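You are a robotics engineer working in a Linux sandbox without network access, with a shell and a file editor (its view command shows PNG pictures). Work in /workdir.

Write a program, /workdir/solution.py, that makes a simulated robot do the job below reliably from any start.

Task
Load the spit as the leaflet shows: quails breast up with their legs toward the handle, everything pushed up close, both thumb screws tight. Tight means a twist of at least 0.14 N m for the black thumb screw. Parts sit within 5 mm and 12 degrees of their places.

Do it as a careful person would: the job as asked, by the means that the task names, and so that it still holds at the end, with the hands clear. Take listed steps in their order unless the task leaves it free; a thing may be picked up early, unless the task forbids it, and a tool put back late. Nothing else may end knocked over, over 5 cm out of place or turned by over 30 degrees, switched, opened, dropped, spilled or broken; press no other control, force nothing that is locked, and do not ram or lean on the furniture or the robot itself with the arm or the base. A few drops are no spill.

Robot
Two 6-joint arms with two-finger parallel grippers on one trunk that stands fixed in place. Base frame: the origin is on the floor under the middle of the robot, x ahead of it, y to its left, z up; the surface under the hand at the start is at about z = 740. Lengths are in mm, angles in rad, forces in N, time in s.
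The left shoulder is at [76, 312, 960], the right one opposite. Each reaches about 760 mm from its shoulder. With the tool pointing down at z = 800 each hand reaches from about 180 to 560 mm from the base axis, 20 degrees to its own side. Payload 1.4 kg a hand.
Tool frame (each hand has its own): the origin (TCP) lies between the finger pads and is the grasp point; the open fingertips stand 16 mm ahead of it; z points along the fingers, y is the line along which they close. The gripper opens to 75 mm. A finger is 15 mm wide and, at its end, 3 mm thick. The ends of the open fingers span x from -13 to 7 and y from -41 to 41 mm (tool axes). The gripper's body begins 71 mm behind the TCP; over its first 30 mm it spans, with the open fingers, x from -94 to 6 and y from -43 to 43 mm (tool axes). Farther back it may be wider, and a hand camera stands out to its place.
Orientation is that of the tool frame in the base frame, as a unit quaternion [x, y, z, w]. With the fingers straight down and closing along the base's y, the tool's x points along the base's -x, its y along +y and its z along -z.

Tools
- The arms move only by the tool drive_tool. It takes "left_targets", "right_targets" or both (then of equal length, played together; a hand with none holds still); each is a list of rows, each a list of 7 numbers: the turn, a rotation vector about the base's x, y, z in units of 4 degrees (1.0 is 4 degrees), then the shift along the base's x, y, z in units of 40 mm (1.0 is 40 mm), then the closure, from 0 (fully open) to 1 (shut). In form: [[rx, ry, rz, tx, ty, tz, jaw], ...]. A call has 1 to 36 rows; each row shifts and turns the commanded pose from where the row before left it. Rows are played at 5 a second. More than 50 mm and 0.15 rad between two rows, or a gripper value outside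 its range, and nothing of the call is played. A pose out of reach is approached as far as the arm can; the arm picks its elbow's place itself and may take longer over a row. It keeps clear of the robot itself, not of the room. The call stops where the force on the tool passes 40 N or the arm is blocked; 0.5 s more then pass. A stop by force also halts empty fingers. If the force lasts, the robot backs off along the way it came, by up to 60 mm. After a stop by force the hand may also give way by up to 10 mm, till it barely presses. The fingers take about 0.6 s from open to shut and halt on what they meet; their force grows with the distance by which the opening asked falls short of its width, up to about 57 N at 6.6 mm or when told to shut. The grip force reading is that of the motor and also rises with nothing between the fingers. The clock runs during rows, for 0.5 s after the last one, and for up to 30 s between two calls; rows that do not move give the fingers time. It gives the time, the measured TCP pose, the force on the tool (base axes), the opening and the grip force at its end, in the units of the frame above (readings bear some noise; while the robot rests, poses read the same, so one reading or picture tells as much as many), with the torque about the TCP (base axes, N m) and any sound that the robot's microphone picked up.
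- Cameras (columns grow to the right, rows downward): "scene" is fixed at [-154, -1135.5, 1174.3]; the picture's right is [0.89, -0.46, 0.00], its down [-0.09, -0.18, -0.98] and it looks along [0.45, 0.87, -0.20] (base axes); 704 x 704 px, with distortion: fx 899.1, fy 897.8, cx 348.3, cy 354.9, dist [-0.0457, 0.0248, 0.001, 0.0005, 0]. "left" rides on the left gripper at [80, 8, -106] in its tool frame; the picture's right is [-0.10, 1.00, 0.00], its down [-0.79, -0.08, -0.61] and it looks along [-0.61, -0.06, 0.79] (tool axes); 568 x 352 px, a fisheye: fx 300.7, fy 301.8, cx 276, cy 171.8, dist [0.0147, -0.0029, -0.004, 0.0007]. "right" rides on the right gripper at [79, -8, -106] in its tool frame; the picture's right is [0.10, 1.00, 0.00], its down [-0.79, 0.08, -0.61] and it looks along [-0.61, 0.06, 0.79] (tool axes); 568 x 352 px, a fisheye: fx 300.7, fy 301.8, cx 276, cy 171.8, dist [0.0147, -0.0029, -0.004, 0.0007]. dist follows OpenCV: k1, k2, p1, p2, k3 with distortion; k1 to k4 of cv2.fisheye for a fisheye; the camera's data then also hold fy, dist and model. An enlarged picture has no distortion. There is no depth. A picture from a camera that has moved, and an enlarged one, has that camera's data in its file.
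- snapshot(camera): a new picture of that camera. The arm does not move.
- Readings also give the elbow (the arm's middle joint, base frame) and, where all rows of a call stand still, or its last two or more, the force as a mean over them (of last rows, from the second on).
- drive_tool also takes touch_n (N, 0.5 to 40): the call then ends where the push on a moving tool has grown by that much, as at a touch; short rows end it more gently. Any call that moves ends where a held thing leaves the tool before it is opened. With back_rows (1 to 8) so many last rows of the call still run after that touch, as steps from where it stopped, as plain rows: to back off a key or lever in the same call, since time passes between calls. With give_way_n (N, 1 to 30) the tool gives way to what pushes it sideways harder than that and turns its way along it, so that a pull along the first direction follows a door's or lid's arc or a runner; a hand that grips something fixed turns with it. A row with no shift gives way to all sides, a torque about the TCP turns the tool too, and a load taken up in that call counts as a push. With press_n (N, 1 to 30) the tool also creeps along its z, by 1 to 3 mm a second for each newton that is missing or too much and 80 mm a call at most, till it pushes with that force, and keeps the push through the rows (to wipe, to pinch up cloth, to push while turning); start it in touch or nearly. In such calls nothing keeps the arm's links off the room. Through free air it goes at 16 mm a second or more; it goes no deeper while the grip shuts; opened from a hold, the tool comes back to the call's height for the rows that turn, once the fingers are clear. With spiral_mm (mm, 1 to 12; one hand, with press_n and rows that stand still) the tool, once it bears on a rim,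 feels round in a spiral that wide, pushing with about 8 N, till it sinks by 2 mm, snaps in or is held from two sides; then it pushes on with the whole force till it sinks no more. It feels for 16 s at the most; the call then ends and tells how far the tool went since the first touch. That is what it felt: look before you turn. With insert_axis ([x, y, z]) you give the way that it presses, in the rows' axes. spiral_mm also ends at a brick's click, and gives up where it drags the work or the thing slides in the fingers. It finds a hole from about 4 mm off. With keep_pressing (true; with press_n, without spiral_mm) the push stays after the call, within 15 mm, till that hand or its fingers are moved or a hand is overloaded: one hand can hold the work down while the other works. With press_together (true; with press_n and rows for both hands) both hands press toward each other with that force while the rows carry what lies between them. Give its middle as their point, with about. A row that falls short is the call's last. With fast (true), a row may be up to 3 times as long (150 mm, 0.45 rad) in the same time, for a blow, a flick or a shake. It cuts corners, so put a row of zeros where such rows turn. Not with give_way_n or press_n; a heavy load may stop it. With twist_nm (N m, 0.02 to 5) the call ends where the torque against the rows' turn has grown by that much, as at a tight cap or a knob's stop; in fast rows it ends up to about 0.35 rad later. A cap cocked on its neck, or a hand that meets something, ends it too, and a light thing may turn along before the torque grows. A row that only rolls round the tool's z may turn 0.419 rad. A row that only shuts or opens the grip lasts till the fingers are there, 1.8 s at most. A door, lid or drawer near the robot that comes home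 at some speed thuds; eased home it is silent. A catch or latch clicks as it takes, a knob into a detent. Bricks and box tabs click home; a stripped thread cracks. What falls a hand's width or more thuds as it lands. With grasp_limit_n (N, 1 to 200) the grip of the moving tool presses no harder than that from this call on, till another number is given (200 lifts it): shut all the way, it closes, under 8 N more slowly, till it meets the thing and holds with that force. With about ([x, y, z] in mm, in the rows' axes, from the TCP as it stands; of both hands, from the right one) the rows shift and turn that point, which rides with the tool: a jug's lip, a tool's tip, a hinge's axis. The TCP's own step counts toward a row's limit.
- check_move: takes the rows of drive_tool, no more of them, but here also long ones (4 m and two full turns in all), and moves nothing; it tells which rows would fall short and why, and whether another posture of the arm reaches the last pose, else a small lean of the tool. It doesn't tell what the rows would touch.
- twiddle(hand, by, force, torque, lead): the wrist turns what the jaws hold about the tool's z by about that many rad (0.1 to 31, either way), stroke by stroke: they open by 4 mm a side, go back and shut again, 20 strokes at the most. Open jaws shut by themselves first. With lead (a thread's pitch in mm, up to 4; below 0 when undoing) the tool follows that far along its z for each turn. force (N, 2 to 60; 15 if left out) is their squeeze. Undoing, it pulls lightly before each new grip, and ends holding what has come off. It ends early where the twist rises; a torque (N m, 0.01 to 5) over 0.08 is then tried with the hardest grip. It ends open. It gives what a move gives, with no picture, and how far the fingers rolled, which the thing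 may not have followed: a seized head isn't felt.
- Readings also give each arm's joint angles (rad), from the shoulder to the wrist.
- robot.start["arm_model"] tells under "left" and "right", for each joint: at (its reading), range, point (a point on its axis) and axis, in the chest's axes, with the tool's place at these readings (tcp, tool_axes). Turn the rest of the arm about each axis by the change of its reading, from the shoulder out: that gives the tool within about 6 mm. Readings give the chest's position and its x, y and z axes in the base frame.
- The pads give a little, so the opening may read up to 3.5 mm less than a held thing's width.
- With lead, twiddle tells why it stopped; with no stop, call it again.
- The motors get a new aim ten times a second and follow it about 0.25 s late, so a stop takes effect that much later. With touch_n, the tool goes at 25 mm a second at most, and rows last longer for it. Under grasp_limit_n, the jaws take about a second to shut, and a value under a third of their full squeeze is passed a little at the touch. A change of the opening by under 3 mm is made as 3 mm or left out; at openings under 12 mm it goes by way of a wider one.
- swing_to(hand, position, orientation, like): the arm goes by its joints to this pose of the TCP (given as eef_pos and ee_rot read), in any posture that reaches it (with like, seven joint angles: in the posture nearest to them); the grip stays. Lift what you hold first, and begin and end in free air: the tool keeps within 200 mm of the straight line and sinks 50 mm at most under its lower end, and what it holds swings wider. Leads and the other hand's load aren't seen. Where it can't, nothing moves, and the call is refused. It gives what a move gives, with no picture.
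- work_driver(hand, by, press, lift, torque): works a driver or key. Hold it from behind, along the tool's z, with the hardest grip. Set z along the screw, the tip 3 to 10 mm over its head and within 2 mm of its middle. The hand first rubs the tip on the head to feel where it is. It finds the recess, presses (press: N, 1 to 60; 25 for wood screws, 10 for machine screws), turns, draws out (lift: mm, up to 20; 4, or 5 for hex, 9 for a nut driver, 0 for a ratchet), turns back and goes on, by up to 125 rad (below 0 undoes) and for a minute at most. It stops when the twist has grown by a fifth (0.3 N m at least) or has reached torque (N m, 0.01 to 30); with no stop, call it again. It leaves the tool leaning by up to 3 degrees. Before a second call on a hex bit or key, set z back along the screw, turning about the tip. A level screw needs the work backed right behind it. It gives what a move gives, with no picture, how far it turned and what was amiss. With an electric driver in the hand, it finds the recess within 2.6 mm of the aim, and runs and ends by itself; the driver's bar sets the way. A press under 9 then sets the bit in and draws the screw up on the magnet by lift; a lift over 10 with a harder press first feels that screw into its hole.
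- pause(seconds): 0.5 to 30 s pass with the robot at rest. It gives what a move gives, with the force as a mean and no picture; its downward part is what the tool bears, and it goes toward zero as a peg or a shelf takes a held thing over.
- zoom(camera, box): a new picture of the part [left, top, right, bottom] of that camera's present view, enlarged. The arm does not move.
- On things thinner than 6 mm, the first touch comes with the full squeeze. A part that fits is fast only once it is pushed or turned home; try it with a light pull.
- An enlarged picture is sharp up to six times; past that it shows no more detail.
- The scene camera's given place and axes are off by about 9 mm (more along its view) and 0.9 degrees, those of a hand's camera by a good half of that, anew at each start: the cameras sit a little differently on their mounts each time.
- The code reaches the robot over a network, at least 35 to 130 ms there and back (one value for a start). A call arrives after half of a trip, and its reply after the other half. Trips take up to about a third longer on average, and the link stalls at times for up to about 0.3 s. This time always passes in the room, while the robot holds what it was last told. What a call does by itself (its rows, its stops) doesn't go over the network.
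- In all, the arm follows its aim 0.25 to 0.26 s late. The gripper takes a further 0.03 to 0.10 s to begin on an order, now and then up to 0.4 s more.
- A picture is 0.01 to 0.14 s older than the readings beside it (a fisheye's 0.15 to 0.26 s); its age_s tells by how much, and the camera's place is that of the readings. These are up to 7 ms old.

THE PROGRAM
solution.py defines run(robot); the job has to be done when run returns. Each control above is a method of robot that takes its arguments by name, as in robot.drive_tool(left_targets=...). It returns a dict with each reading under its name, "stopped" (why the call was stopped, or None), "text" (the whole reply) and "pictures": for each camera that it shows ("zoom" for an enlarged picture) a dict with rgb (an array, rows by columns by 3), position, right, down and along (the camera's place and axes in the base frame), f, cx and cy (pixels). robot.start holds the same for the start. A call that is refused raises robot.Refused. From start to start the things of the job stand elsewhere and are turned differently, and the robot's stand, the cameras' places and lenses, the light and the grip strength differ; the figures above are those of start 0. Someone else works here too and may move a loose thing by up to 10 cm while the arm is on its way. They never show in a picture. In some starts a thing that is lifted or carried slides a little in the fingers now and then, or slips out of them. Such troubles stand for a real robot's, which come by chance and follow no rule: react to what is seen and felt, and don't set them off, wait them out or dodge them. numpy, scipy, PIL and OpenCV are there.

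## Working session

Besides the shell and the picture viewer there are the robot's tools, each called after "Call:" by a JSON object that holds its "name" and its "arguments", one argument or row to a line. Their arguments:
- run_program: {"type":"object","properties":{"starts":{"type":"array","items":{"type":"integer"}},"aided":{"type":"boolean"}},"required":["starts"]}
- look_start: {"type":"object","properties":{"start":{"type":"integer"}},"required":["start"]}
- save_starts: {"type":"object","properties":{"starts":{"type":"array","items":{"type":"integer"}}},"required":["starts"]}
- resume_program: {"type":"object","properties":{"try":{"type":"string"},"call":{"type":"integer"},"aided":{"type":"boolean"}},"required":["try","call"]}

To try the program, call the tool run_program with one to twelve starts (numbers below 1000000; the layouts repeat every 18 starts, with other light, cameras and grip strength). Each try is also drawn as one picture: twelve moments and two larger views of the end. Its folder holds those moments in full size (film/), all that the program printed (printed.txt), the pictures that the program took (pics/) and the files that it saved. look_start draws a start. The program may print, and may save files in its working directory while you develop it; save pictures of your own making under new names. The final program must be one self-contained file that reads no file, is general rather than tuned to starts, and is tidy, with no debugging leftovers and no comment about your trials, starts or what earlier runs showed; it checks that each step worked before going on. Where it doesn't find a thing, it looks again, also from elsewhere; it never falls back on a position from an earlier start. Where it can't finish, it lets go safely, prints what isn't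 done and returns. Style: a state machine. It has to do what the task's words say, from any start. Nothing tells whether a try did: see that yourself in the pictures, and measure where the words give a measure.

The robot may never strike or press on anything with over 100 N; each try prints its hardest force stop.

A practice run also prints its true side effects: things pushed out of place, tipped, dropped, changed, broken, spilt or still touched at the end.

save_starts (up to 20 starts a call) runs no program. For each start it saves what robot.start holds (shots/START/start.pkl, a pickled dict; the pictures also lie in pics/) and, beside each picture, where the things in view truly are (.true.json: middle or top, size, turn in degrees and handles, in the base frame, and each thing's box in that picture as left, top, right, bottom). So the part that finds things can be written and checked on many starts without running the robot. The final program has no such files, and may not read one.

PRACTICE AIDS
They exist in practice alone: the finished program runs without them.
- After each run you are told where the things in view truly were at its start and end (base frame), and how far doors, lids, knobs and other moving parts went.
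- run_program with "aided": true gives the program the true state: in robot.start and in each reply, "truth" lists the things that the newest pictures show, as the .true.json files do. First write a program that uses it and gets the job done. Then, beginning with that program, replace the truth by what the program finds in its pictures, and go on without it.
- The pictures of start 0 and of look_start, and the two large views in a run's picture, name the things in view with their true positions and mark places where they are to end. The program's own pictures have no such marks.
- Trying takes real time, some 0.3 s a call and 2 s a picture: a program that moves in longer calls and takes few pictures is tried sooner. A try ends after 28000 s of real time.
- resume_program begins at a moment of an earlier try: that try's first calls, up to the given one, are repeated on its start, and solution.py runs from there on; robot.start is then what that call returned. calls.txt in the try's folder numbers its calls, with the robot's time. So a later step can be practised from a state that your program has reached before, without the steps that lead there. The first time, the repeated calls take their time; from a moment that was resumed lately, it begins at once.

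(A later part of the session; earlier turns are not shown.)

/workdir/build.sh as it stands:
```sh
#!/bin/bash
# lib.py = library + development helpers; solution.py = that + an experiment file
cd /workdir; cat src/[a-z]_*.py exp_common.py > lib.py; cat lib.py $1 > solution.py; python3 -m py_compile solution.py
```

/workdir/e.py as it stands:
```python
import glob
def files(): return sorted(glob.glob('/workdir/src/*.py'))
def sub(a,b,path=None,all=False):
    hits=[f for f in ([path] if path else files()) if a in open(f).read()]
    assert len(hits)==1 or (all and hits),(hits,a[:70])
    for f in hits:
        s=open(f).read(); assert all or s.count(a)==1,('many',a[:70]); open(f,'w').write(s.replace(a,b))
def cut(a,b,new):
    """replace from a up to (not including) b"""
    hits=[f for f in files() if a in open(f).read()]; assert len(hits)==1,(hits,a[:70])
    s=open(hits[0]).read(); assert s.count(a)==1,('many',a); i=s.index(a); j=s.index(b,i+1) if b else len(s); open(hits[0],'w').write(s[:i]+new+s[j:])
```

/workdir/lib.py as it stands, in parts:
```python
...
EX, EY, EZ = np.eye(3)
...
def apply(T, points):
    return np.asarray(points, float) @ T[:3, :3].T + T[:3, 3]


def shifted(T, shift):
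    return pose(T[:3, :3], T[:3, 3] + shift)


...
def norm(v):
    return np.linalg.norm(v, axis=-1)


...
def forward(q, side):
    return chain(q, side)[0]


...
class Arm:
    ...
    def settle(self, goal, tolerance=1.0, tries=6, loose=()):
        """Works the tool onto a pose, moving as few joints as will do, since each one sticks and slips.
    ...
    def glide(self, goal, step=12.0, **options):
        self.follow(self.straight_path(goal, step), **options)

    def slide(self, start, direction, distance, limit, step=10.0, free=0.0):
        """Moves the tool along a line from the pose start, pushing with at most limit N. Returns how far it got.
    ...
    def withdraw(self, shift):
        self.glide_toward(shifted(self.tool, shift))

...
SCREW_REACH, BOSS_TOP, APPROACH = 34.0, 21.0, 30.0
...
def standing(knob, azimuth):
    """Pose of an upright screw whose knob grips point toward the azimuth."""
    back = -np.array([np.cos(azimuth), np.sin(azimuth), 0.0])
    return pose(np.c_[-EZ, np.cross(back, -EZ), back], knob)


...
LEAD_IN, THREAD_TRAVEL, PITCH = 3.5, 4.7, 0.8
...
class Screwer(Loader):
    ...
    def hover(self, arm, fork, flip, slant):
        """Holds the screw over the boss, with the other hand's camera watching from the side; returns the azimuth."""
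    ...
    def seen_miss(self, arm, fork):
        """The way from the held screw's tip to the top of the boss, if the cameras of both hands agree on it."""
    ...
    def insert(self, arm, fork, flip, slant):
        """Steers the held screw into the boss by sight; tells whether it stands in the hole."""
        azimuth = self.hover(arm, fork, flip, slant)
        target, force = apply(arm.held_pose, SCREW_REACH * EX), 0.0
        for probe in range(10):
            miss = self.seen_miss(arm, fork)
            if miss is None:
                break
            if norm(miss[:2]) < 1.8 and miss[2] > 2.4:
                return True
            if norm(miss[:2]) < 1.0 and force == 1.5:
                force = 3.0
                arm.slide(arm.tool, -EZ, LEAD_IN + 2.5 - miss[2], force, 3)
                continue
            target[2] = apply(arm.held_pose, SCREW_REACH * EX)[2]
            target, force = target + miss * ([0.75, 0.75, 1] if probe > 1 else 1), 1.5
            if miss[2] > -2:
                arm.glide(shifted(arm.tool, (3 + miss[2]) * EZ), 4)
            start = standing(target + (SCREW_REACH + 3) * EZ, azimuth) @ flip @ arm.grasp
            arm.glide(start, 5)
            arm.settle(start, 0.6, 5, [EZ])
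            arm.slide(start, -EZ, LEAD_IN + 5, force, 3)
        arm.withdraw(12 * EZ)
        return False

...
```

```bash
cd /workdir && ./S 051 26 1184 3000 200 "stroke\|measure_screw\|seen_miss\|genexpr" | head -80
```

```text
1184 STATE fetch screw
1190   observe screw 0.79 [422.8 297.3 753.8] y83.1 r[-0.0 0.5 -0.7] d[0.0 -1.1 1.5] TRUE [425, 310, 753] y173 t90
1194   last_look screw 0.90 [422.5 297.9 753.5] y83.6 r[-0.0 0.1 0.5] d[0.6 0.3 -0.3] TRUE [425, 310, 753] y173 t90
1199   took left screw 24.0 [-5.0 0.0 9.8] x[51.1 0.0 26.0] z[26.0 0.0 -51.1]
1202   check_hold screw 0.76 [420.7 296.8 773.6] y83.2 r[-0.2 -0.0 -0.6] d[-1.7 -0.6 -0.8] TRUE [424, 310, 772] y173 t89
1203 STATE set_screw screw
1203   azimuth (np.float64(0.28139070928759385), np.float64(-0.5890486225480862))
1207   check_hold screw 0.75 [535.7 302.5 885.4] y-136.3 r[0.2 0.3 0.3] d[-0.1 -0.2 -0.4] TRUE [537, 305, 873] y-171 t1
1209   MISS [4.1 -0.5 -12.2] tip [535.3 302.1 851.4] lines [45.6 -33.0 -10.6] [42.9 34.4 -16.1] 23.8 TRUE [537, 305, 873] y-171 t1
1219   slide left 2.9/8.5 r[-0.1 -0.7 -0.2] d[1.9 -1.1 1.2] 23.8
1221   check_hold screw 0.77 [540.9 300.2 874.7] y-18.5 r[0.1 0.0 0.1] d[-0.1 0.0 -0.8] TRUE [542, 300, 861] y-171 t1
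1222   MISS [-1.0 4.9 -0.5] tip [541.3 300.1 840.7] lines [45.8 -34.0 -5.9] [42.9 34.4 -16.1] 23.8 TRUE [542, 300, 861] y-171 t1
1229   settle miss 1.5 r[-0.4 -0.5 0.0] d[0.8 0.4 2.7] insert
1235   slide left 3.8/8.5 r[-0.0 -0.4 0.4] d[1.3 1.5 0.1] 23.8
1237   check_hold screw 0.70 [538.8 308.2 873.6] y1.8 r[0.0 -0.0 -0.0] d[-0.0 0.0 -0.2] TRUE [540, 308, 861] y-170 t1
1238   MISS [0.5 -3.6 -0.7] tip [539.0 308.2 839.6] lines [45.0 -35.0 -5.6] [42.9 34.4 -16.1] 23.8 TRUE [540, 308, 861] y-170 t1
1248   slide left 1.9/8.5 r[0.0 -0.6 -0.2] d[1.0 -1.2 -0.0] 23.8
1250   check_hold screw 0.81 [538.9 302.7 874.1] y15.9 r[0.0 -0.1 0.1] d[-0.0 0.0 -0.2] TRUE [540, 302, 861] y-171 t1
1251   MISS [-0.1 2.4 -0.4] tip [539.2 302.8 840.1] lines [45.6 -34.3 -5.7] [42.9 34.4 -16.1] 23.8 TRUE [540, 302, 861] y-171 t1
1263   slide left 2.9/8.5 r[0.0 -0.5 0.4] d[1.5 2.1 -0.0] 23.8
1265   check_hold screw 0.76 [539.3 307.8 874.0] y6.6 r[0.0 0.1 -0.1] d[-0.0 0.0 -0.2] TRUE [541, 307, 861] y-170 t1
1266   MISS [-0.0 -2.9 -0.6] tip [539.6 307.9 840.0] lines [45.0 -35.1 -5.5] [42.9 34.4 -16.1] 23.8 TRUE [541, 307, 861] y-170 t1
1273   settle miss 3.5 r[-0.7 0.3 -0.7] d[-1.6 -2.6 -0.6] insert
1279   slide left 3.8/8.5 r[0.1 -0.4 0.1] d[0.8 0.4 -0.1] 23.8
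1281   check_hold screw 0.74 [538.6 304.0 872.5] y23.1 r[0.0 -0.1 0.0] d[0.0 -0.0 -0.1] TRUE [540, 304, 860] y-170 t1
1282   MISS [0.1 0.8 0.7] tip [538.8 304.1 838.5] lines [45.7 -34.2 -5.1] [42.9 34.4 -16.1] 23.8 TRUE [540, 304, 860] y-170 t1
1288   slide left 2.7/5.3 r[-0.0 -0.1 0.0] d[0.6 -0.2 0.6] 23.8
1290   check_hold screw 0.77 [539.2 303.8 870.3] y19.5 r[0.0 -0.1 0.0] d[0.0 -0.0 -0.0] TRUE [540, 304, 857] y-170 t1
1291   MISS [-0.2 0.1 3.6] tip [539.5 303.9 836.3] lines [45.7 -34.3 -4.2] [42.9 34.4 -16.1] 23.8 TRUE [540, 304, 857] y-170 t1
1291   let_go screw [36.3 1.4 50.3] x[-0.4 0.4 -57.3] z[-31.5 -47.9 -0.1]
1295 STATE turn_screw screw
1307   sunk 4.3 [538.5 304.7 871.7] x[-1.0 0.0 -57.3] z[-47.7 31.8 0.8] [538.0 304.7 821.1] x[0.1 -57.3 0.1] z[0.3 0.1 57.3] TRUE [541, 305, 857] y-170 t0
1307   swing left [-10.9 0.0 1.6] x[8.6 -0.0 56.7] z[56.7 0.0 -8.6] (np.float64(-5.497787143782138), np.float64(-8.246680715673207)) 0.3s
1323   settle miss 2.1 r[0.6 -0.5 0.2] d[1.6 0.2 -2.2] turn_knob
1369   settle miss 2.2 r[0.6 0.7 0.0] d[-1.6 0.2 -2.2] turn_knob
1396 !! drive_tool {'stopped': 'stopped in row 27 (left hand): the torque grew by the amount asked'}
1402 !! drive_tool {'stopped': 'stopped in row 12 (left hand): the torque grew by the amount asked'}
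1415   sunk 9.8 [538.3 304.5 867.6] x[-2.4 0.2 -57.3] z[-47.6 31.8 2.1] [538.1 304.8 822.5] x[-1.6 -57.3 0.3] z[-0.0 0.3 57.3] TRUE [540, 304, 852] y-174 t0
1416 STATE close_up screw
1424   on rod handle [432.4 -0.0 -0.1] x[57.3 -1.1 -1.0] z[1.0 0.1 57.3] roll -0 TRUE [539, -90, 819] y-91 t1
1425 STATE fetch screw
1432   observe screw 0.81 [404.6 360.0 753.3] y-178.3 r[0.0 1.2 1.4] d[-1.7 -1.0 1.2] TRUE [392, 358, 753] y-89 t90
1432   transfer left c0.3 [-2.0 -0.0 7.0] x[57.3 -0.1 0.3] z[0.3 0.2 -57.3] to [435.0 80.0 753.7] x[-0.0 -55.5 14.2] z[0.0 14.2 55.5] 0.7s
1436   last_look screw 0.82 [405.6 360.2 753.1] y-178.4 r[-0.1 0.4 -0.2] d[-1.0 -0.1 -0.1] TRUE [392, 358, 753] y-89 t90
1441   settle miss 2.4 r[-0.2 0.4 -0.0] d[-1.7 -0.8 -1.2] take
1442   took left screw 23.8 [-2.0 -0.0 7.0] x[57.3 -0.1 0.3] z[0.3 0.2 -57.3]
1447   slide left 8.4/9.0 r[0.2 0.1 -0.1] d[-0.8 -0.4 0.0] 23.8
1447   let_go screw [260.6 -102.1 -69.0] x[55.7 0.3 13.6] z[-13.6 0.0 55.7]
1457   observe screw 0.72 [434.9 70.1 752.4] y-92.0 r[-0.0 -0.4 -1.9] d[9.2 0.1 0.1] TRUE [438, 57, 753] y-1 t90
1461   last_look screw 0.86 [433.4 67.9 752.5] y-91.8 r[0.0 -0.1 0.2] d[2.2 -1.4 0.0] TRUE [438, 57, 753] y-1 t90
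1469   took left screw 23.8 [-5.0 0.0 9.8] x[51.1 0.0 26.0] z[26.0 0.0 -51.1]
1472   check_hold screw 0.62 [432.0 70.7 773.0] y-92.4 r[0.1 0.1 -0.9] d[-2.0 0.2 0.1] TRUE [432, 57, 771] y-2 t90
1473 STATE set_screw screw
1473   azimuth (np.float64(0.2876412231614268), np.float64(-0.5890486225480862))
1477   check_hold screw 0.60 [532.2 -24.3 885.1] y153.6 r[-0.0 -0.3 0.2] d[0.1 -0.0 -0.0] TRUE [537, -24, 874] y160 t1
1479   MISS [3.4 -4.1 -13.7] tip [531.4 -23.9 851.1] lines [45.1 -33.9 -10.0] [36.6 40.9 -16.4] 23.8 TRUE [537, -24, 874] y160 t1
1489   slide left 3.1/8.5 r[-0.2 -0.3 -0.1] d[0.5 -0.7 -0.2] 23.8
1491   check_hold screw 0.62 [535.6 -28.8 871.3] y-51.9 r[0.0 -0.1 0.1] d[-0.0 0.0 -0.1] TRUE [541, -28, 860] y160 t1
1492   MISS [-0.4 -0.0 1.5] tip [535.8 -29.0 837.3] lines [46.1 -33.9 -3.2] [36.6 40.9 -16.4] 23.8 TRUE [541, -28, 860] y160 t1
1497   slide left 4.6/4.5 r[-0.1 -0.1 -0.2] d[-0.3 -0.4 0.9] 23.8
1499   check_hold screw 0.69 [535.6 -29.4 867.8] y-120.7 r[0.0 -0.4 0.4] d[-0.2 -0.1 -0.4] TRUE [540, -29, 857] y160 t1
1500   MISS [1.1 1.2 3.6] tip [535.5 -29.7 833.8] lines [46.2 -33.9 -1.6] [36.6 40.9 -16.4] 23.8 TRUE [540, -29, 857] y160 t1
1500   let_go screw [369.5 0.1 46.0] x[0.1 -0.3 -57.3] z[-31.8 -47.7 0.1]
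1504 STATE turn_screw screw
1515   sunk 5.4 [537.6 -30.2 868.9] x[-0.9 0.5 -57.3] z[-47.4 32.1 1.1] [537.0 -30.2 819.4] x[0.6 57.3 -0.3] z[-0.3 0.3 57.3] TRUE [541, -29, 857] y160 t0
1515   swing right [-8.4 0.0 7.1] x[36.9 -0.0 43.8] z[43.8 0.0 -36.9] (np.float64(-4.71238898038469), np.float64(-6.872233929727672)) 0.2s
1527   settle miss 2.5 r[-0.5 0.7 0.4] d[-2.0 -0.1 -0.3] turn_knob
1615   settle miss 2.8 r[-0.6 0.5 -0.1] d[-2.1 -1.0 -3.5] turn_knob
1638 !! drive_tool {'stopped': 'stopped in row 4 (right hand): the torque grew by the amount asked'}
1643 !! drive_tool {'stopped': 'stopped in row 6 (right hand): the torque grew by the amount asked'}
1656   sunk 9.7 [536.5 -31.3 864.9] x[-1.0 -0.3 -57.3] z[-47.4 32.1 0.6] [536.3 -31.6 819.6] x[3.7 57.2 -0.2] z[-0.4 0.2 57.3] TRUE [540, -30, 852] y157 t0
1657 STATE close_up screw
1663   on rod handle [433.7 0.0 -0.0] x[57.3 -1.1 -1.0] z[1.0 -0.2 57.3] roll 0 TRUE [539, -93, 819] y-91 t1
1669   on rod end fork [371.8 0.2 -0.1] x[-57.3 2.4 0.1] z[0.2 0.6 57.3] roll 1 TRUE [541, -13, 824] y86 t0
1669   swing right [-8.4 0.0 7.1] x[36.9 -0.0 43.8] z[43.8 0.0 -36.9] (np.float64(-4.71238898038469), np.float64(-6.872233929727672)) 0.3s
1680   best_reach right [56.7 -9.1 11.2] x[-0.0 -49.1 -29.5] z[-12.5 28.7 -48.0] from 442 to 421 goal 421 0.0s
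1691   slide right 17.3/20.7 r[-0.7 -0.4 -0.4] d[1.8 -0.3 0.7] 0.0
1693 STATE turn_screw screw
1704   sunk 9.0 [537.9 -30.3 865.5] x[-1.1 -0.1 -57.3] z[-47.4 32.1 0.9] [537.6 -30.4 819.6] x[0.1 57.3 -0.4] z[-0.4 0.4 57.3] TRUE [540, -28, 852] y-82 t0
1704   swing right [-8.4 0.0 7.1] x[36.9 -0.0 43.8] z[43.8 0.0 -36.9] (np.float64(-4.71238898038469), np.float64(-6.872233929727672)) 0.3s
```

```bash
cd /workdir && cat t53.py; timeout 60 python3 - <<'E'
import numpy as np
from lib import *
for l in open('runs/051_start26/lag.txt'):
    p=l.split(); c=int(p[0])
    if not 1209<c<1292: continue
    v=np.array(p[5:47],float).reshape(7,6); before,mot,aim,way,goal,q,strain=v
    f=lambda x:' '.join('%6.1f'%(1e3*a) for a in x)
    print(c,p[4],p[-2][:6],p[-1][:6],'| step',f(mot-before),'| err',f(q-goal),'| lead',f(aim-mot),'|',forward(q,1)[:3,3])
E
```

```text
from dev import *
run,a,b=sys.argv[1],int(sys.argv[2]),int(sys.argv[3])
J=jobs(run); j=J[max(c for c in J if c<=a)][0]
print('rod',show(j.rod.T))
for l in open(f'runs/{run}/lag.txt'):
    w=l.split(); c=int(w[0])
    if a<=c<=b:
        x=np.array(w[5:-2],float).reshape(-1,6); arm=j.arms[0 if w[1]=='1' else 1]
        T=arm.tool_at(x[5]); G=arm.tool_at(x[4])
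        print(c,w[4],w[-2:],'tip',apply(T,(0,0,16)),'z',T[:3,2]*57.3,'y',T[:3,1]*57.3,'goal',apply(G,(0,0,16)),'low %.0f'%min(p.low[2] for p in hand_at(T,0)),'rodgap %.1f'%min(p.gap(j.rod,50.) for p in hand_at(T,0)))
1210 2 glide insert | step   14.0   30.0    6.0  -53.0   10.0   -9.0 | err   -0.6    0.7   -9.7    3.0   -6.3   -3.7 | lead   10.7   21.9   15.1  -29.0   22.6  -11.3 | [518.2 303.8 881.0]
1211 1 settle g | step    0.0    0.0    8.0   -8.0    2.0    0.0 | err    0.0   -0.1   -0.1   -8.0   -2.3    0.0 | lead   10.7   21.9   12.7  -20.9   22.8  -11.3 | [517.0 303.8 879.4]
1212 1 settle g | step    0.0    0.0    0.0   12.0    2.0   -4.0 | err    0.0    0.0    0.0    2.8    2.0   -4.0 | lead   10.7   21.9   12.7   19.1   20.8   -7.3 | [515.6 303.9 877.8]
1213 1 settle g | step    0.0    0.0    0.0    0.0    5.0    7.0 | err    0.0    0.0    0.0    0.0    5.0    0.1 | lead   10.7   21.9   12.7   19.1   15.8   18.0 | [515.7 304.5 877.5]
1214 1 settle g | step    2.0    0.0    0.0    0.0   -2.0    4.0 | err    2.0    0.0    0.0    0.0    4.5    4.0 | lead    8.7   21.9   12.7   19.1  -21.1   14.0 | [515.6 303.5 877.5]
1215 1 slide g | step   -7.0    5.0    0.0   -7.0   -8.0    0.0 | err    1.8   -4.1   -6.4   14.5   -3.8    0.1 | lead   -3.3   26.6   19.6  -39.6  -16.0   14.0 | [515.8 302.3 876.5]
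1216 1 slide g | step    0.0    3.0    4.0  -16.0    1.0    3.0 | err    1.8   -3.8   -3.7    2.6   -3.9    3.1 | lead   -3.3   28.0   18.1  -23.1   21.3   11.0 | [516.7 302.4 876.2]
1217 1 slide g | step    0.0    2.0    0.0   -3.0    2.0   -3.0 | err    1.8   -2.6   -4.0    0.7   -4.2    3.3 | lead   -3.2   31.0   21.8  -10.3   23.6  -14.7 | [517.0 302.4 875.8]
1218 1 slide g | step    0.0    0.0    5.0   -7.0    0.0    0.0 | err    1.8   -3.7    0.4   -4.7   -4.2    3.3 | lead   -3.2   34.7   19.2    1.5   26.1  -14.7 | [516.5 302.3 875.2]
1219 1 slide g | step    0.0    0.0   -2.0   -4.0   -2.0    0.0 | err    0.0    0.0   -1.9   -4.0    0.2    0.0 | lead   -3.2   26.2   14.6  -16.2   19.6  -14.6 | [517.7 302.6 876.4]
1223 1 glide insert | step    0.0   -7.0   -1.0    7.0    9.0    0.0 | err    0.0    2.6    2.3   -4.8    6.6    0.0 | lead   -3.2  -31.2  -20.3   22.4   10.6  -14.6 | [517.8 303.6 877.4]
1224 2 glide insert | step  -14.0   -7.0   -2.0   26.0  -17.0  -12.0 | err    2.5    4.4    2.7  -11.2   -1.4    4.2 | lead   -6.3  -35.2  -23.4   32.8  -19.1  -19.2 | [514.6 307.8 878.0]
1225 1 settle g | step   -4.0   -3.0   -2.0   18.0    1.0   -9.0 | err   -4.0    3.2   -2.0   10.2   -8.3   -9.0 | lead   -2.3  -36.9  -21.4   18.9   23.1  -10.2 | [512.9 309.4 877.4]
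1226 1 settle g | step    0.0   -2.0    0.0   -4.0    4.0    5.0 | err    0.0   -2.0    0.0    6.5    1.6   -4.2 | lead   -2.3  -34.9  -21.4  -29.3   19.1   18.1 | [513.4 309.7 878.5]
1227 1 settle g | step    0.0    0.0    0.0    0.0    0.0    0.0 | err    0.0    0.0    0.0    4.9    0.0   -5.1 | lead   -2.3  -34.9  -21.4  -32.8   19.1   22.5 | [513.4 309.7 878.5]
1228 1 settle g | step   -2.0    0.0    0.0  -14.0    0.0   11.0 | err   -2.0    0.0    0.0   -9.0   -0.1    5.9 | lead   -0.3  -34.9  -21.4  -24.3   19.1   17.0 | [515.3 310.7 880.5]
1229 1 settle g | step    0.0   -2.0    0.0    2.0  -12.0   -4.0 | err    0.0   -2.0    0.0   -7.1   -0.3    6.4 | lead   -0.3  -32.9  -21.4   24.6  -13.2  -13.8 | [515.1 309.5 881.8]
1230 1 slide g | step    7.0    5.0    2.0    9.0    7.0   -7.0 | err   -4.0   -1.2    2.3    0.8   -4.9    0.2 | lead   13.8   18.7  -23.4   22.1   23.8  -12.6 | [513.2 310.0 878.7]
1231 1 slide g | step    0.0    4.0    2.0   -4.0    1.0   -2.0 | err   -4.1   -5.4    0.2   10.8   -3.9   -1.8 | lead   13.8   23.0    9.2  -32.8   22.8  -10.6 | [512.7 310.1 876.6]
1232 1 slide g | step    0.0    3.0    0.0   -8.0    4.0    6.0 | err   -4.1   -8.1   -2.4   11.2    0.1    0.9 | lead   13.8   26.4   12.5  -31.1   19.6   13.2 | [513.8 310.8 876.3]
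1233 1 slide g | step    2.0    2.0    0.0   -4.0    0.0    0.0 | err   -2.2   -7.0   -2.9    8.6    0.1    0.9 | lead   11.9   29.6   16.2  -17.7   23.9   13.2 | [514.3 310.0 876.0]
1234 1 slide g | step    0.0    4.0    3.0  -14.0    2.0    5.0 | err   -2.2   -3.8   -0.3   -4.3    2.0    5.9 | lead   11.9   29.8   16.2    3.9   25.5    8.2 | [515.2 310.4 875.3]
1235 1 slide g | step    0.0   -2.0    0.0   -2.0    1.0    0.0 | err    0.0    0.3    0.0   -2.0    1.0    0.0 | lead   11.9   23.3    9.6  -15.7   15.8    8.2 | [515.5 310.6 875.4]
1239 1 glide insert | step    2.0  -11.0   -2.0   14.0    0.0    2.0 | err    2.1   -4.3    1.0    3.1    0.0    2.0 | lead    9.9  -27.5  -20.8   17.9   15.8    6.2 | [515.0 309.5 878.7]
1240 1 glide insert | step    9.0    0.0    0.0    4.0    4.0   -6.0 | err    1.9   -0.1    0.5   -2.0    1.3   -1.6 | lead    8.6  -27.5  -20.8   21.5   17.5  -14.7 | [514.7 306.0 877.9]
1241 1 settle g | step    0.0    0.0    0.0    0.0    7.0    2.0 | err    0.0    0.0    0.0    0.0    4.2   -3.7 | lead    8.6  -27.5  -20.8   21.5   14.4   14.3 | [515.0 307.0 877.5]
1242 1 settle g | step    1.0   -1.0    0.0    2.0   -2.0    9.0 | err    1.0   -1.0    0.0    2.0    4.5    4.4 | lead    7.6  -26.5  -20.8   19.5  -22.3    9.0 | [514.6 306.3 877.6]
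1243 1 settle g | step    0.0    0.0    0.0    0.0   -3.0   -9.0 | err    0.0    0.0    0.0    0.0   -1.7   -1.7 | lead    7.6  -26.5  -20.8   19.5  -19.3  -13.2 | [514.6 306.2 877.7]
1244 1 slide g | step   -7.0    5.0    4.0  -11.0   -9.0   -3.0 | err    3.3   -7.2    0.5    2.9   -2.2   -2.6 | lead   -5.4   30.7    9.4  -27.4  -17.7  -10.2 | [514.3 304.8 877.3]
1245 1 slide g | step    0.0    3.0    2.0   -3.0    2.0    5.0 | err    3.3   -5.3    2.0    1.6   -2.5   -0.8 | lead   -5.4   33.1   10.8  -15.2   20.6   11.5 | [513.9 304.5 875.8]
1246 1 slide g | step    0.0    4.0    1.0  -14.0    0.0    3.0 | err    3.3   -5.4    1.0   -6.4   -2.5    2.1 | lead   -5.4   34.4   10.8   -3.9   21.9    8.5 | [515.3 304.8 875.8]
1247 1 slide g | step    0.0    0.0    0.0    1.0    1.0   -3.0 | err    3.3   -5.3    1.0   -6.6   -2.6    2.3 | lead   -5.4   37.4   13.1   46.9   23.8  -14.8 | [515.4 304.8 875.9]
1248 1 slide g | step   -1.0    0.0    0.0    0.0   -1.0   -2.0 | err   -1.0    0.0    0.0    0.0    0.1   -2.0 | lead   -4.4   28.9    6.5   25.2   16.3  -12.7 | [515.4 305.3 875.9]
1252 1 glide insert | step    1.0   -5.0   -3.0    4.0    0.0    2.0 | err   -0.1    5.0    0.5   -7.0    0.0   -0.3 | lead   -5.4  -30.0  -19.7   25.1   16.3  -12.7 | [516.0 305.6 877.2]
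1253 1 glide insert | step  -10.0   -6.0    0.0   17.0   -6.0   -2.0 | err   -1.1    1.4    4.4   -6.9   -1.3    1.7 | lead   -4.8  -30.4  -24.6   30.4  -14.3  -14.9 | [513.6 308.6 877.5]
1254 1 settle g | step    0.0    0.0    0.0    0.0    0.0   -1.0 | err    0.0    0.0    0.0    0.0    0.0    1.0 | lead   -4.8  -30.4  -24.6   30.4  -14.3  -15.3 | [513.7 308.6 877.5]
1255 1 settle g | step    0.0   -1.0    0.0    4.0    0.0    1.0 | err    0.0    1.3    0.0    4.0    0.0   -0.2 | lead   -4.8  -32.1  -24.6   26.4  -14.3  -16.3 | [513.1 308.5 877.4]
1256 1 settle g | step   -2.0   -6.0    0.0   -2.0   -3.0   -5.0 | err   -2.0   -6.1    0.0    5.0   -3.0   -3.8 | lead   -2.8  -26.1  -24.6  -22.3  -11.3  -11.3 | [513.6 309.2 880.2]
1257 1 settle g | step    0.0    7.0   -4.0   -3.0   -2.0    4.0 | err    0.0   -2.9   -4.0    4.0   -2.0   -6.1 | lead   -2.8   25.4  -20.6  -25.4   -9.3   17.9 | [514.9 309.2 880.2]
1258 1 settle g | step    0.0    6.0    0.0    0.0    0.0    1.0 | err    0.0    0.2    0.0    0.0    0.0   -3.6 | lead   -2.8   24.9  -20.6  -25.4   -9.3   20.2 | [514.4 309.0 877.7]
1259 1 slide g | step    7.0    7.0    4.0  -16.0    7.0    9.0 | err   -3.7    1.3   -0.7   -7.0   -3.0    7.4 | lead   10.2   23.6   10.2  -18.9   24.6   11.6 | [515.0 309.6 875.6]
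1260 1 slide g | step    0.0    0.0    2.0   -7.0    2.0   -3.0 | err   -3.7   -4.6   -1.4   -5.2   -1.0    7.6 | lead   10.3   30.3   11.4  -18.8   23.4  -14.1 | [515.5 310.0 875.8]
1261 1 slide g | step    0.0    0.0    0.0    2.0    2.0    0.0 | err   -3.7   -4.0   -1.1   -5.8    1.0    7.6 | lead   10.3   33.9   14.7   38.4   25.6  -14.1 | [515.5 310.3 875.6]
1262 1 slide g | step    0.0    0.0    0.0    0.0    0.0   -2.0 | err   -3.7   -4.4   -1.3   -5.1    1.0    5.6 | lead   10.3   37.9   17.3   46.8   29.2  -12.1 | [515.6 310.4 875.6]
1263 1 slide g | step    0.0    0.0    0.0    0.0   -2.0   -2.0 | err    0.0    0.0    0.0    0.0    0.3   -2.0 | lead   10.3   29.4   10.7   25.1   22.6  -10.1 | [515.7 310.5 875.6]
1267 1 glide insert | step    0.0  -11.0   -2.0    3.0    5.0    0.0 | err    0.1   -1.8    1.1   -6.5    2.7    0.0 | lead   10.3  -24.0  -20.1   26.4   17.6  -10.1 | [516.6 311.1 879.1]
1268 2 glide insert | step    9.0   -2.0    0.0   18.0    5.0    4.0 | err   -0.1    2.0    1.4   -3.7    4.5   -0.6 | lead   10.9  -27.1  -21.7   28.6   12.6   15.4 | [514.2 307.1 877.1]
1269 1 settle g | step    0.0    0.0    0.0    0.0   -3.0    0.0 | err    0.0    0.0    0.0    0.0    5.5    0.0 | lead   10.9  -27.1  -21.7   28.6  -21.5   15.4 | [514.2 307.2 877.1]
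1270 1 settle g | step    0.0    0.0    0.0    0.0    0.0    0.0 | err    0.0    0.0    0.0    0.0    5.5    0.0 | lead   10.9  -27.1  -21.7   28.6  -26.0   15.4 | [514.2 307.2 877.1]
1271 1 settle g | step    0.0    0.0    0.0    0.0    0.0    0.0 | err    0.0    0.0    0.0    0.0    5.5    0.0 | lead   10.9  -27.1  -21.7   28.6  -32.2   15.4 | [514.2 307.2 877.1]
1272 1 settle g | step    0.0    0.0   -2.0    8.0  -21.0    0.0 | err    0.0    0.0   -2.0    7.9  -15.2    0.0 | lead   10.9  -27.1  -19.7   20.7  -17.3   15.4 | [512.8 303.9 877.8]
1273 1 settle g | step    0.0    0.0    0.0    2.0    3.0    1.0 | err    0.0    4.8    0.0    2.0  -16.4    1.0 | lead   10.9  -32.3  -19.7   18.6   24.3   14.4 | [512.4 303.7 877.5]
1274 1 slide g | step    0.0    6.0    2.0  -16.0   18.0    0.0 | err   -0.2   -4.6   -3.3    6.4    1.4    0.4 | lead   10.9   22.3   13.4  -31.5   18.0   14.4 | [514.5 306.7 876.5]
1275 1 slide g | step    0.0    5.0    5.0  -14.0   -4.0    0.0 | err   -0.2   -2.2    0.4   -3.7    1.0    0.4 | lead   10.9   21.6   10.9  -16.9  -10.6   14.4 | [514.7 306.7 874.8]
1276 1 slide g | step    0.0    2.0    2.0   -7.0    0.0    0.0 | err   -0.3   -5.0    0.3   -3.8    1.0    0.3 | lead   10.9   25.4   11.9  -14.0   -9.5   14.4 | [514.9 306.8 874.3]
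1277 1 slide g | step    0.0    0.0    0.0    2.0    0.0    0.0 | err   -0.3   -6.3   -0.3   -1.4    1.0    0.3 | lead   10.9   31.0   15.2   37.8   -5.3   14.4 | [514.9 306.7 874.3]
1278 1 slide g | step    0.0    0.0    0.0    0.0    0.0    0.0 | err   -0.3   -6.5   -0.4   -1.2    1.0    0.3 | lead   10.9   32.6   16.3   41.2   -3.9   14.3 | [514.9 306.7 874.3]
1279 1 slide g | step    0.0   -2.0    0.0    0.0    0.0    0.0 | err    0.0    0.3    0.0    0.0    0.0    0.0 | lead   10.9   26.1    9.7   19.4  -12.4   14.4 | [514.9 306.7 874.2]
1283 1 slide g | step    2.0    0.0    0.0   -3.0    0.0    0.0 | err    2.0   -8.3   -3.7   10.7    0.0    0.0 | lead    8.9   28.3   13.7  -35.8  -12.4   14.4 | [515.1 305.9 874.4]
1284 1 slide g | step   -7.0    3.0    2.0   -6.0    0.0    0.0 | err    2.5   -7.1   -1.5    3.9    0.0    0.0 | lead   -1.1   33.2   18.0   -7.1   -4.0   14.4 | [515.3 305.7 874.3]
1285 1 slide g | step   -2.0    2.0    1.0   -1.0    0.0    0.0 | err    0.5   -5.3   -0.6    3.2    0.0    0.0 | lead    0.9   40.0   23.7   15.5    4.4   14.3 | [515.0 306.5 873.2]
1286 1 slide g | step    0.0    5.0    0.0   -2.0    0.0    0.0 | err    0.5   -3.2   -1.8    5.3    0.0   -0.1 | lead    0.9   37.9   24.8   13.4    4.4   14.3 | [514.8 306.5 871.4]
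1287 1 slide g | step    0.0    0.0    0.0    0.0    0.0    0.0 | err    0.4   -7.0   -3.4   10.8   -0.1   -0.1 | lead    0.9   41.7   26.4    8.0    4.4   14.3 | [514.8 306.5 871.4]
1288 1 slide g | step    0.0    0.0    0.0   -4.0    0.0    2.0 | err    0.0    0.0    0.0   -4.0    0.0    2.0 | lead    0.9   24.7   13.3  -31.9  -12.5   12.4 | [515.4 306.6 872.0]
```

```bash
cd /workdir && cat > ed17.py <<'E'
from e import *
cut('''        azimuth = self.hover(arm, fork, flip, slant)
''','''        arm.withdraw(12 * EZ)
        return False''','''        azimuth, force = self.hover(arm, fork, flip, slant), 0.0
        for _ in range(10):
            miss = self.seen_miss(arm, fork)
            if miss is None:
                break
            if norm(miss[:2]) < 2.5 and miss[2] > 2.4:
                return True
            top = apply(arm.held_pose, SCREW_REACH * EX) + miss
            force = 3.0 if norm(miss[:2]) < 1.0 and force == 1.5 else 1.5
            if force == 1.5:
                if miss[2] > -2:
                    arm.glide(shifted(arm.tool, (3 + miss[2]) * EZ), 4)
                above = standing(top + (SCREW_REACH + 3) * EZ, azimuth) @ flip @ arm.grasp
                arm.glide(above, 5)
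                arm.settle(above, 0.7, 8, [EZ])
            height = apply(arm.held_pose, SCREW_REACH * EX)[2] - top[2]
            arm.slide(arm.tool, -EZ, height + LEAD_IN + 2.3, force, 3)
''')
E
python3 ed17.py && ./build.sh exp9.py && for s in 28 29 20 22 23; do grep -h "CHECK fetch" runs/050_start$s/log.txt | tail -3 | tr '\n' ';'; echo; done; grep -n "TROUBLE" runs/050_start*/log.txt | cut -c1-260
```

```text
1986 CHECK fetch (0s) call 1986 t 3218.8;2275 CHECK fetch (0s) call 2275 t 3673.8;2482 CHECK fetch (7s) call 2482 t 4108.4;
1652 CHECK fetch (0s) call 1652 t 2577.5;1883 CHECK fetch (8s) call 1883 t 3055.1;2101 CHECK fetch (8s) call 2101 t 3509.2;
1123 CHECK fetch (34s) call 1123 t 1895.4;1534 CHECK fetch (11s) call 1534 t 2597.7;2149 CHECK fetch (6s) call 2149 t 3653.0;
1197 CHECK fetch (37s) call 1197 t 1926.4;1544 CHECK fetch (13s) call 1544 t 2509.5;1793 CHECK fetch (12s) call 1793 t 2998.6;
1453 CHECK fetch (0s) call 1453 t 2206.9;1653 CHECK fetch (12s) call 1653 t 2633.6;1684 CHECK fetch (0s) call 1684 t 2705.1;
runs/050_start20/log.txt:611:1472 TROUBLE Trouble the screw is not all the way in ['_run_module_as_main', '_run_code', '<module>', 'turn_screw']
runs/050_start23/log.txt:57: 227 TROUBLE Trouble the fingers did not get hold of the screw ['clear', 'transfer', 'lift', 'take', 'failure']
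runs/050_start23/log.txt:324: 762 TROUBLE Missing the quail is not seen on the rod ['_run_module_as_main', '_run_code', '<module>', 'inspect', 'measure_on_rod']
runs/050_start23/log.txt:336: 780 TROUBLE Missing the quail is not seen on the rod ['_run_module_as_main', '_run_code', '<module>', 'inspect', 'measure_on_rod']
runs/050_start23/log.txt:569:1225 TROUBLE Trouble the right hand finds no place to look from ['<module>', 'fetch', 'observe', 'check_socket', 'close_views', 'viewpoint']
runs/050_start23/log.txt:658:1427 TROUBLE Missing the screw does not stand in its boss ['_run_module_as_main', '_run_code', '<module>', 'turn_screw', 'measure_screw']
runs/050_start23/log.txt:663:1437 TROUBLE Missing the screw does not stand in its boss ['_run_module_as_main', '_run_code', '<module>', 'recover', 'measure_screw']
runs/050_start23/log.txt:728:1670 TROUBLE Trouble the fingers did not get hold of the screw ['fetch', 'transfer', 'lift', 'take', 'failure']
runs/050_start23/log.txt:748:1714 TROUBLE Missing the screw is not where it was ['_run_module_as_main', '_run_code', '<module>', 'fetch', 'transfer', 'observe']
runs/050_start23/log.txt:753:1734 TROUBLE Trouble the fingers did not get hold of the screw ['fetch', 'transfer', 'lift', 'take', 'failure']
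runs/050_start23/log.txt:762:1747 TROUBLE Missing the screw is not where it was ['_run_module_as_main', '_run_code', '<module>', 'recover', 'observe']
runs/050_start23/log.txt:772:1783 TROUBLE Missing the screw does not stand in its boss ['_run_module_as_main', '_run_code', '<module>', 'search', 'measure_screw']
runs/050_start23/log.txt:804:1924 TROUBLE Missing not found: screw ['_run_module_as_main', '_run_code', '<module>', 'search']
runs/050_start23/log.txt:811:1934 TROUBLE Missing the screw does not stand in its boss ['_run_module_as_main', '_run_code', '<module>', 'search', 'measure_screw']
runs/050_start23/log.txt:838:2074 TROUBLE Missing not found: screw ['_run_module_as_main', '_run_code', '<module>', 'search']
runs/050_start23/log.txt:845:2084 TROUBLE Missing the screw does not stand in its boss ['_run_module_as_main', '_run_code', '<module>', 'search', 'measure_screw']
runs/050_start23/log.txt:872:2224 TROUBLE Missing not found: screw ['_run_module_as_main', '_run_code', '<module>', 'search']
runs/050_start23/log.txt:879:2234 TROUBLE Missing the screw does not stand in its boss ['_run_module_as_main', '_run_code', '<module>', 'search', 'measure_screw']
runs/050_start23/log.txt:903:2374 TROUBLE Missing not found: screw ['_run_module_as_main', '_run_code', '<module>', 'search']
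runs/050_start23/log.txt:910:2384 TROUBLE Missing the screw does not stand in its boss ['_run_module_as_main', '_run_code', '<module>', 'search', 'measure_screw']
runs/050_start23/log.txt:937:2525 TROUBLE Missing not found: screw ['_run_module_as_main', '_run_code', '<module>', 'search']
runs/050_start23/log.txt:944:2535 TROUBLE Missing the screw does not stand in its boss ['_run_module_as_main', '_run_code', '<module>', 'search', 'measure_screw']
runs/050_start23/log.txt:968:2675 TROUBLE Missing not found: screw ['_run_module_as_main', '_run_code', '<module>', 'search']
runs/050_start23/log.txt:975:2685 TROUBLE Missing the screw does not stand in its boss ['_run_module_as_main', '_run_code', '<module>', 'search', 'measure_screw']
runs/050_start23/log.txt:1001:2825 TROUBLE Missing not found: screw ['_run_module_as_main', '_run_code', '<module>', 'search']
runs/050_start24/log.txt:662:1545 TROUBLE Trouble the end fork's boss is not seen ['<module>', 'set_screw', '<genexpr>', 'insert', 'find_boss']
runs/050_start26/log.txt:378: 846 TROUBLE Missing the double fork is not seen on the rod ['_run_module_as_main', '_run_code', '<module>', 'inspect', 'measure_on_rod']
runs/050_start26/log.txt:489:1067 TROUBLE Missing the end fork is not seen on the rod ['_run_module_as_main', '_run_code', '<module>', 'inspect', 'measure_on_rod']
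runs/050_start26/log.txt:678:1579 TROUBLE Missing the screw does not stand in its boss ['_run_module_as_main', '_run_code', '<module>', 'turn_screw', 'measure_screw']
runs/050_start26/log.txt:683:1589 TROUBLE Missing the screw does not stand in its boss ['_run_module_as_main', '_run_code', '<module>', 'recover', 'measure_screw']
runs/050_start26/log.txt:720:1697 TROUBLE Missing the screw does not stand in its boss ['_run_module_as_main', '_run_code', '<module>', 'turn_screw', 'measure_screw']
runs/050_start26/log.txt:725:1707 TROUBLE Missing the screw does not stand in its boss ['_run_module_as_main', '_run_code', '<module>', 'recover', 'measure_screw']
runs/050_start26/log.txt:803:1790 TROUBLE Missing the screw does not stand in its boss ['_run_module_as_main', '_run_code', '<module>', 'search', 'measure_screw']
runs/050_start26/log.txt:852:2016 TROUBLE Missing the screw does not stand in its boss ['_run_module_as_main', '_run_code', '<module>', 'turn_screw', 'measure_screw']
runs/050_start26/log.txt:857:2026 TROUBLE Missing the screw does not stand in its boss ['_run_module_as_main', '_run_code', '<module>', 'recover', 'measure_screw']
runs/050_start28/log.txt:141: 424 TROUBLE Missing the quail has slipped out of the right hand ['mount', 'thread', 'go', 'travel', 'followed', 'follow']
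runs/050_start28/log.txt:146: 438 TROUBLE Missing the quail is not where it was ['_run_module_as_main', '_run_code', '<module>', 'recover', 'observe']
runs/050_start28/log.txt:307: 757 TROUBLE Missing the double fork is not seen on the rod ['_run_module_as_main', '_run_code', '<module>', 'inspect', 'measure_on_rod']
runs/050_start28/log.txt:542:1213 TROUBLE Trouble the left hand finds no place to look from ['fetch', 'transfer', 'observe', 'check_socket', 'close_views', 'viewpoint']
runs/050_start28/log.txt:654:1539 TROUBLE Trouble the end fork's boss is not seen ['set_screw', '<genexpr>', 'insert', 'hover', 'find_boss']
runs/050_start28/log.txt:682:1620 TROUBLE Trouble the end fork's boss is not seen ['set_screw', '<genexpr>', 'insert', 'hover', 'find_boss']
runs/050_start28/log.txt:702:1674 TROUBLE Trouble the end fork's boss is not seen ['set_screw', '<genexpr>', 'insert', 'hover', 'find_boss']
runs/050_start28/log.txt:726:1732 TROUBLE Trouble the end fork's boss is not seen ['<module>', 'set_screw', '<genexpr>', 'insert', 'find_boss']
runs/050_start28/log.txt:751:1800 TROUBLE Trouble the end fork's boss is not seen ['<module>', 'set_screw', '<genexpr>', 'insert', 'find_boss']
runs/050_start28/log.txt:782:1894 TROUBLE Trouble the end fork's boss is not seen ['<module>', 'set_screw', '<genexpr>', 'insert', 'find_boss']
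runs/050_start28/log.txt:807:1960 TROUBLE Trouble the end fork's boss is not seen ['<module>', 'set_screw', '<genexpr>', 'insert', 'find_boss']
runs/050_start28/log.txt:847:2073 TROUBLE Missing the screw does not stand in its boss ['_run_module_as_main', '_run_code', '<module>', 'turn_screw', 'measure_screw']
runs/050_start28/log.txt:852:2083 TROUBLE Missing the screw does not stand in its boss ['_run_module_as_main', '_run_code', '<module>', 'recover', 'measure_screw']
runs/050_start28/log.txt:910:2171 TROUBLE Missing the screw does not stand in its boss ['_run_module_as_main', '_run_code', '<module>', 'search', 'measure_screw']
runs/050_start29/log.txt:189: 515 TROUBLE Trouble a straight move leaves the reach of the left arm ['change_hands', 'regrip', 'take', 'glide', 'straight_path']
runs/050_start29/log.txt:784:1626 TROUBLE Missing the screw does not stand in its boss ['_run_module_as_main', '_run_code', '<module>', 'turn_screw', 'measure_screw']
runs/050_start29/log.txt:789:1636 TROUBLE Missing the screw does not stand in its boss ['_run_module_as_main', '_run_code', '<module>', 'recover', 'measure_screw']
runs/050_start30/log.txt:469:1033 TROUBLE Trouble a straight move leaves the reach of the right arm ['<module>', 'mount', 'thread', 'slide', 'straight_path']
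runs/050_start31/log.txt:105: 357 TROUBLE Missing the end fork has slipped out of the left hand ['fetch', 'transfer', 'lift', 'withdraw', 'glide_toward', 'glide', 'followed', 'follow']
runs/050_start31/log.txt:638:1554 TROUBLE Missing the screw has slipped out of the left hand ['fetch', 'transfer', 'put_down', 'go', 'travel', 'followed', 'follow']
runs/050_start31/log.txt:647:1568 TROUBLE Missing the screw is not where it was ['_run_module_as_main', '_run_code', '<module>', 'recover', 'observe']
runs/050_start31/log.txt:669:1612 TROUBLE Missing the screw does not stand in its boss ['_run_module_as_main', '_run_code', '<module>', 'search', 'measure_screw']
runs/050_start31/log.txt:698:1742 TROUBLE Trouble the left hand finds no place to look from ['<module>', 'search', 'look_again', 'take_stock', 'close_views', 'viewpoint']
runs/050_start31/log.txt:699:1742 TROUBLE Missing not found: screw ['_run_module_as_main', '_run_code', '<module>', 'search']
runs/050_start31/log.txt:706:1753 TROUBLE Missing the screw does not stand in its boss ['_run_module_as_main', '_run_code', '<module>', 'search', 'measure_screw']
runs/050_start31/log.txt:722:1856 TROUBLE Trouble the left hand finds no place to look from ['<module>', 'search', 'look_again', 'take_stock', 'close_views', 'viewpoint']
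runs/050_start31/log.txt:739:1884 TROUBLE Missing not found: screw ['_run_module_as_main', '_run_code', '<module>', 'search']
runs/050_start31/log.txt:746:1895 TROUBLE Missing the screw does not stand in its boss ['_run_module_as_main', '_run_code', '<module>', 'search', 'measure_screw']
runs/050_start31/log.txt:780:2034 TROUBLE Missing not found: screw ['_run_module_as_main', '_run_code', '<module>', 'search']
runs/050_start31/log.txt:787:2045 TROUBLE Missing the screw does not stand in its boss ['_run_module_as_main', '_run_code', '<module>', 'search', 'measure_screw']
runs/050_start31/log.txt:821:2185 TROUBLE Missing not found: screw ['_run_module_as_main', '_run_code', '<module>', 'search']
runs/050_start31/log.txt:828:2196 TROUBLE Missing the screw does not stand in its boss ['_run_module_as_main', '_run_code', '<module>', 'search', 'measure_screw']
runs/050_start31/log.txt:866:2335 TROUBLE Missing not found: screw ['_run_module_as_main', '_run_code', '<module>', 'search']
runs/050_start31/log.txt:873:2346 TROUBLE Missing the screw does not stand in its boss ['_run_module_as_main', '_run_code', '<module>', 'search', 'measure_screw']
runs/050_start31/log.txt:914:2485 TROUBLE Missing not found: screw ['_run_module_as_main', '_run_code', '<module>', 'search']
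runs/050_start31/log.txt:921:2496 TROUBLE Missing the screw does not stand in its boss ['_run_module_as_main', '_run_code', '<module>', 'search', 'measure_screw']
runs/050_start31/log.txt:958:2635 TROUBLE Missing not found: screw ['_run_module_as_main', '_run_code', '<module>', 'search']
runs/050_start31/log.txt:965:2646 TROUBLE Missing the screw does not stand in its boss ['_run_module_as_main', '_run_code', '<module>', 'search', 'measure_screw']
runs/050_start31/log.txt:1001:2786 TROUBLE Missing not found: screw ['_run_module_as_main', '_run_code', '<module>', 'search']
runs/050_start31/log.txt:1008:2797 TROUBLE Missing the screw does not stand in its boss ['_run_module_as_main', '_run_code', '<module>', 'search', 'measure_screw']
runs/050_start31/log.txt:1052:2936 TROUBLE Missing not found: screw ['_run_module_as_main', '_run_code', '<module>', 'search']
runs/050_start31/log.txt:1059:2947 TROUBLE Missing the screw does not stand in its boss ['_run_module_as_main', '_run_code', '<module>', 'search', 'measure_screw']
runs/050_start31/log.txt:1100:3087 TROUBLE Missing not found: screw ['_run_module_as_main', '_run_code', '<module>', 'search']
runs/050_start31/log.txt:1107:3098 TROUBLE Missing the screw does not stand in its boss ['_run_module_as_main', '_run_code', '<module>', 'search', 'measure_screw']
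runs/050_start31/log.txt:1147:3237 TROUBLE Missing not found: screw ['_run_module_as_main', '_run_code', '<module>', 'search']
runs/050_start35/log.txt:40: 193 TROUBLE Missing the end fork is not where it was ['_run_module_as_main', '_run_code', '<module>', 'clear', 'transfer', 'observe']
runs/050_start35/log.txt:49: 233 TROUBLE Missing the end fork is not where it was ['_run_module_as_main', '_run_code', '<module>', 'clear', 'transfer', 'observe']
runs/050_start35/log.txt:190: 605 TROUBLE Missing the quail has slipped out of the right hand ['mount', 'thread', 'go', 'travel', 'followed', 'follow']
runs/050_start35/log.txt:195: 619 TROUBLE Missing the quail is not where it was ['_run_module_as_main', '_run_code', '<module>', 'recover', 'observe']
runs/050_start35/log.txt:284: 765 TROUBLE Trouble a straight move leaves the reach of the left arm ['change_hands', 'regrip', 'take', 'glide', 'straight_path']
runs/050_start45/log.txt:60: 338 TROUBLE Trouble the fingers did not get hold of the screw ['clear', 'transfer', 'lift', 'take', 'failure']
runs/050_start45/log.txt:470:1175 TROUBLE Missing the quail has slipped out of the right hand ['mount', 'thread', 'go', 'travel', 'followed', 'follow']
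runs/050_start45/log.txt:555:1341 TROUBLE Missing the end fork has slipped out of the right hand ['mount', 'thread', 'go', 'travel', 'followed', 'follow']
runs/050_start45/log.txt:559:1355 TROUBLE Missing the end fork is not where it was ['_run_module_as_main', '_run_code', '<module>', 'recover', 'observe']
runs/050_start45/log.txt:574:1400 TROUBLE Missing the end fork has slipped out of the right hand ['clear', 'transfer', 'put_down', 'go', 'travel', 'followed', 'follow']
runs/050_start45/log.txt:586:1434 TROUBLE Missing the end fork has slipped out of the right hand ['clear', 'transfer', 'put_down', 'go', 'travel', 'followed', 'follow']
runs/050_start45/log.txt:590:1449 TROUBLE Missing the end fork is not where it was ['_run_module_as_main', '_run_code', '<module>', 'recover', 'observe']
runs/050_start45/log.txt:644:1561 TROUBLE Trouble the right hand finds no place to look from ['<module>', 'fetch', 'observe', 'check_socket', 'close_views', 'viewpoint']
```

Call:
{"name": "resume_program", "arguments": {
  "try": "050_start28",
  "call": 1276,
  "aided": true
}}

```text
start 28: the program ran to its end; ended at 3253 s after 676 calls; force stops 0; side effects: none; picture: runs/052_start28/film.png
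truly, at the start (base frame, mm): brass spit bearing middle [330.0, 211.0, 755.0], turned 144.0 degrees; end fork middle [598.0, 135.0, 756.0], turned -168.0 degrees; raw quail middle [384.0, -134.0, 771.0], turned -88.0 degrees; double fork middle [636.0, 327.0, 751.0], turned -69.0 degrees; raw quail middle [380.0, -260.0, 771.0], turned -97.0 degrees; double fork middle [592.0, -192.0, 751.0], turned -60.0 degrees; raw quail middle [376.0, -386.0, 771.0], turned -89.0 degrees; end fork middle [437.0, 176.0, 756.0], turned 129.0 degrees; wooden spit handle middle [476.0, 68.0, 753.0], turned 89.0 degrees; black thumb screw middle [580.0, 213.0, 753.0], turned 116.0 degrees; black thumb screw middle [368.0, 100.0, 749.0], turned -112.0 degrees; thumb screw holder middle [340.0, 315.0, 749.0], turned -90.0 degrees; steel quail tray middle [380.0, -259.0, 747.0], turned -92.0 degrees
truly, at the end (base frame, mm): brass spit bearing middle [541.0, 228.0, 819.0], turned 90.0 degrees; end fork middle [541.0, -111.0, 824.0], turned 87.0 degrees; raw quail middle [541.0, -70.0, 824.0], turned -90.0 degrees; double fork middle [540.0, -16.0, 819.0], turned -90.0 degrees; raw quail middle [539.0, 146.0, 824.0], turned -90.0 degrees; double fork middle [540.0, 92.0, 819.0], turned -90.0 degrees; raw quail middle [539.0, 38.0, 824.0], turned -90.0 degrees; end fork middle [539.0, 187.0, 824.0], turned -93.0 degrees; wooden spit handle middle [539.0, -191.0, 819.0], turned -90.0 degrees; black thumb screw middle [540.0, 204.0, 852.0], turned 130.0 degrees; black thumb screw middle [540.0, -129.0, 852.0], turned -152.0 degrees; thumb screw holder middle [340.0, 315.0, 749.0], turned -90.0 degrees; steel quail tray middle [380.0, -259.0, 747.0], turned -92.0 degrees
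Trouble in state set_screw: the screw has slipped out of the right hand
loaded 9 screws 2
```

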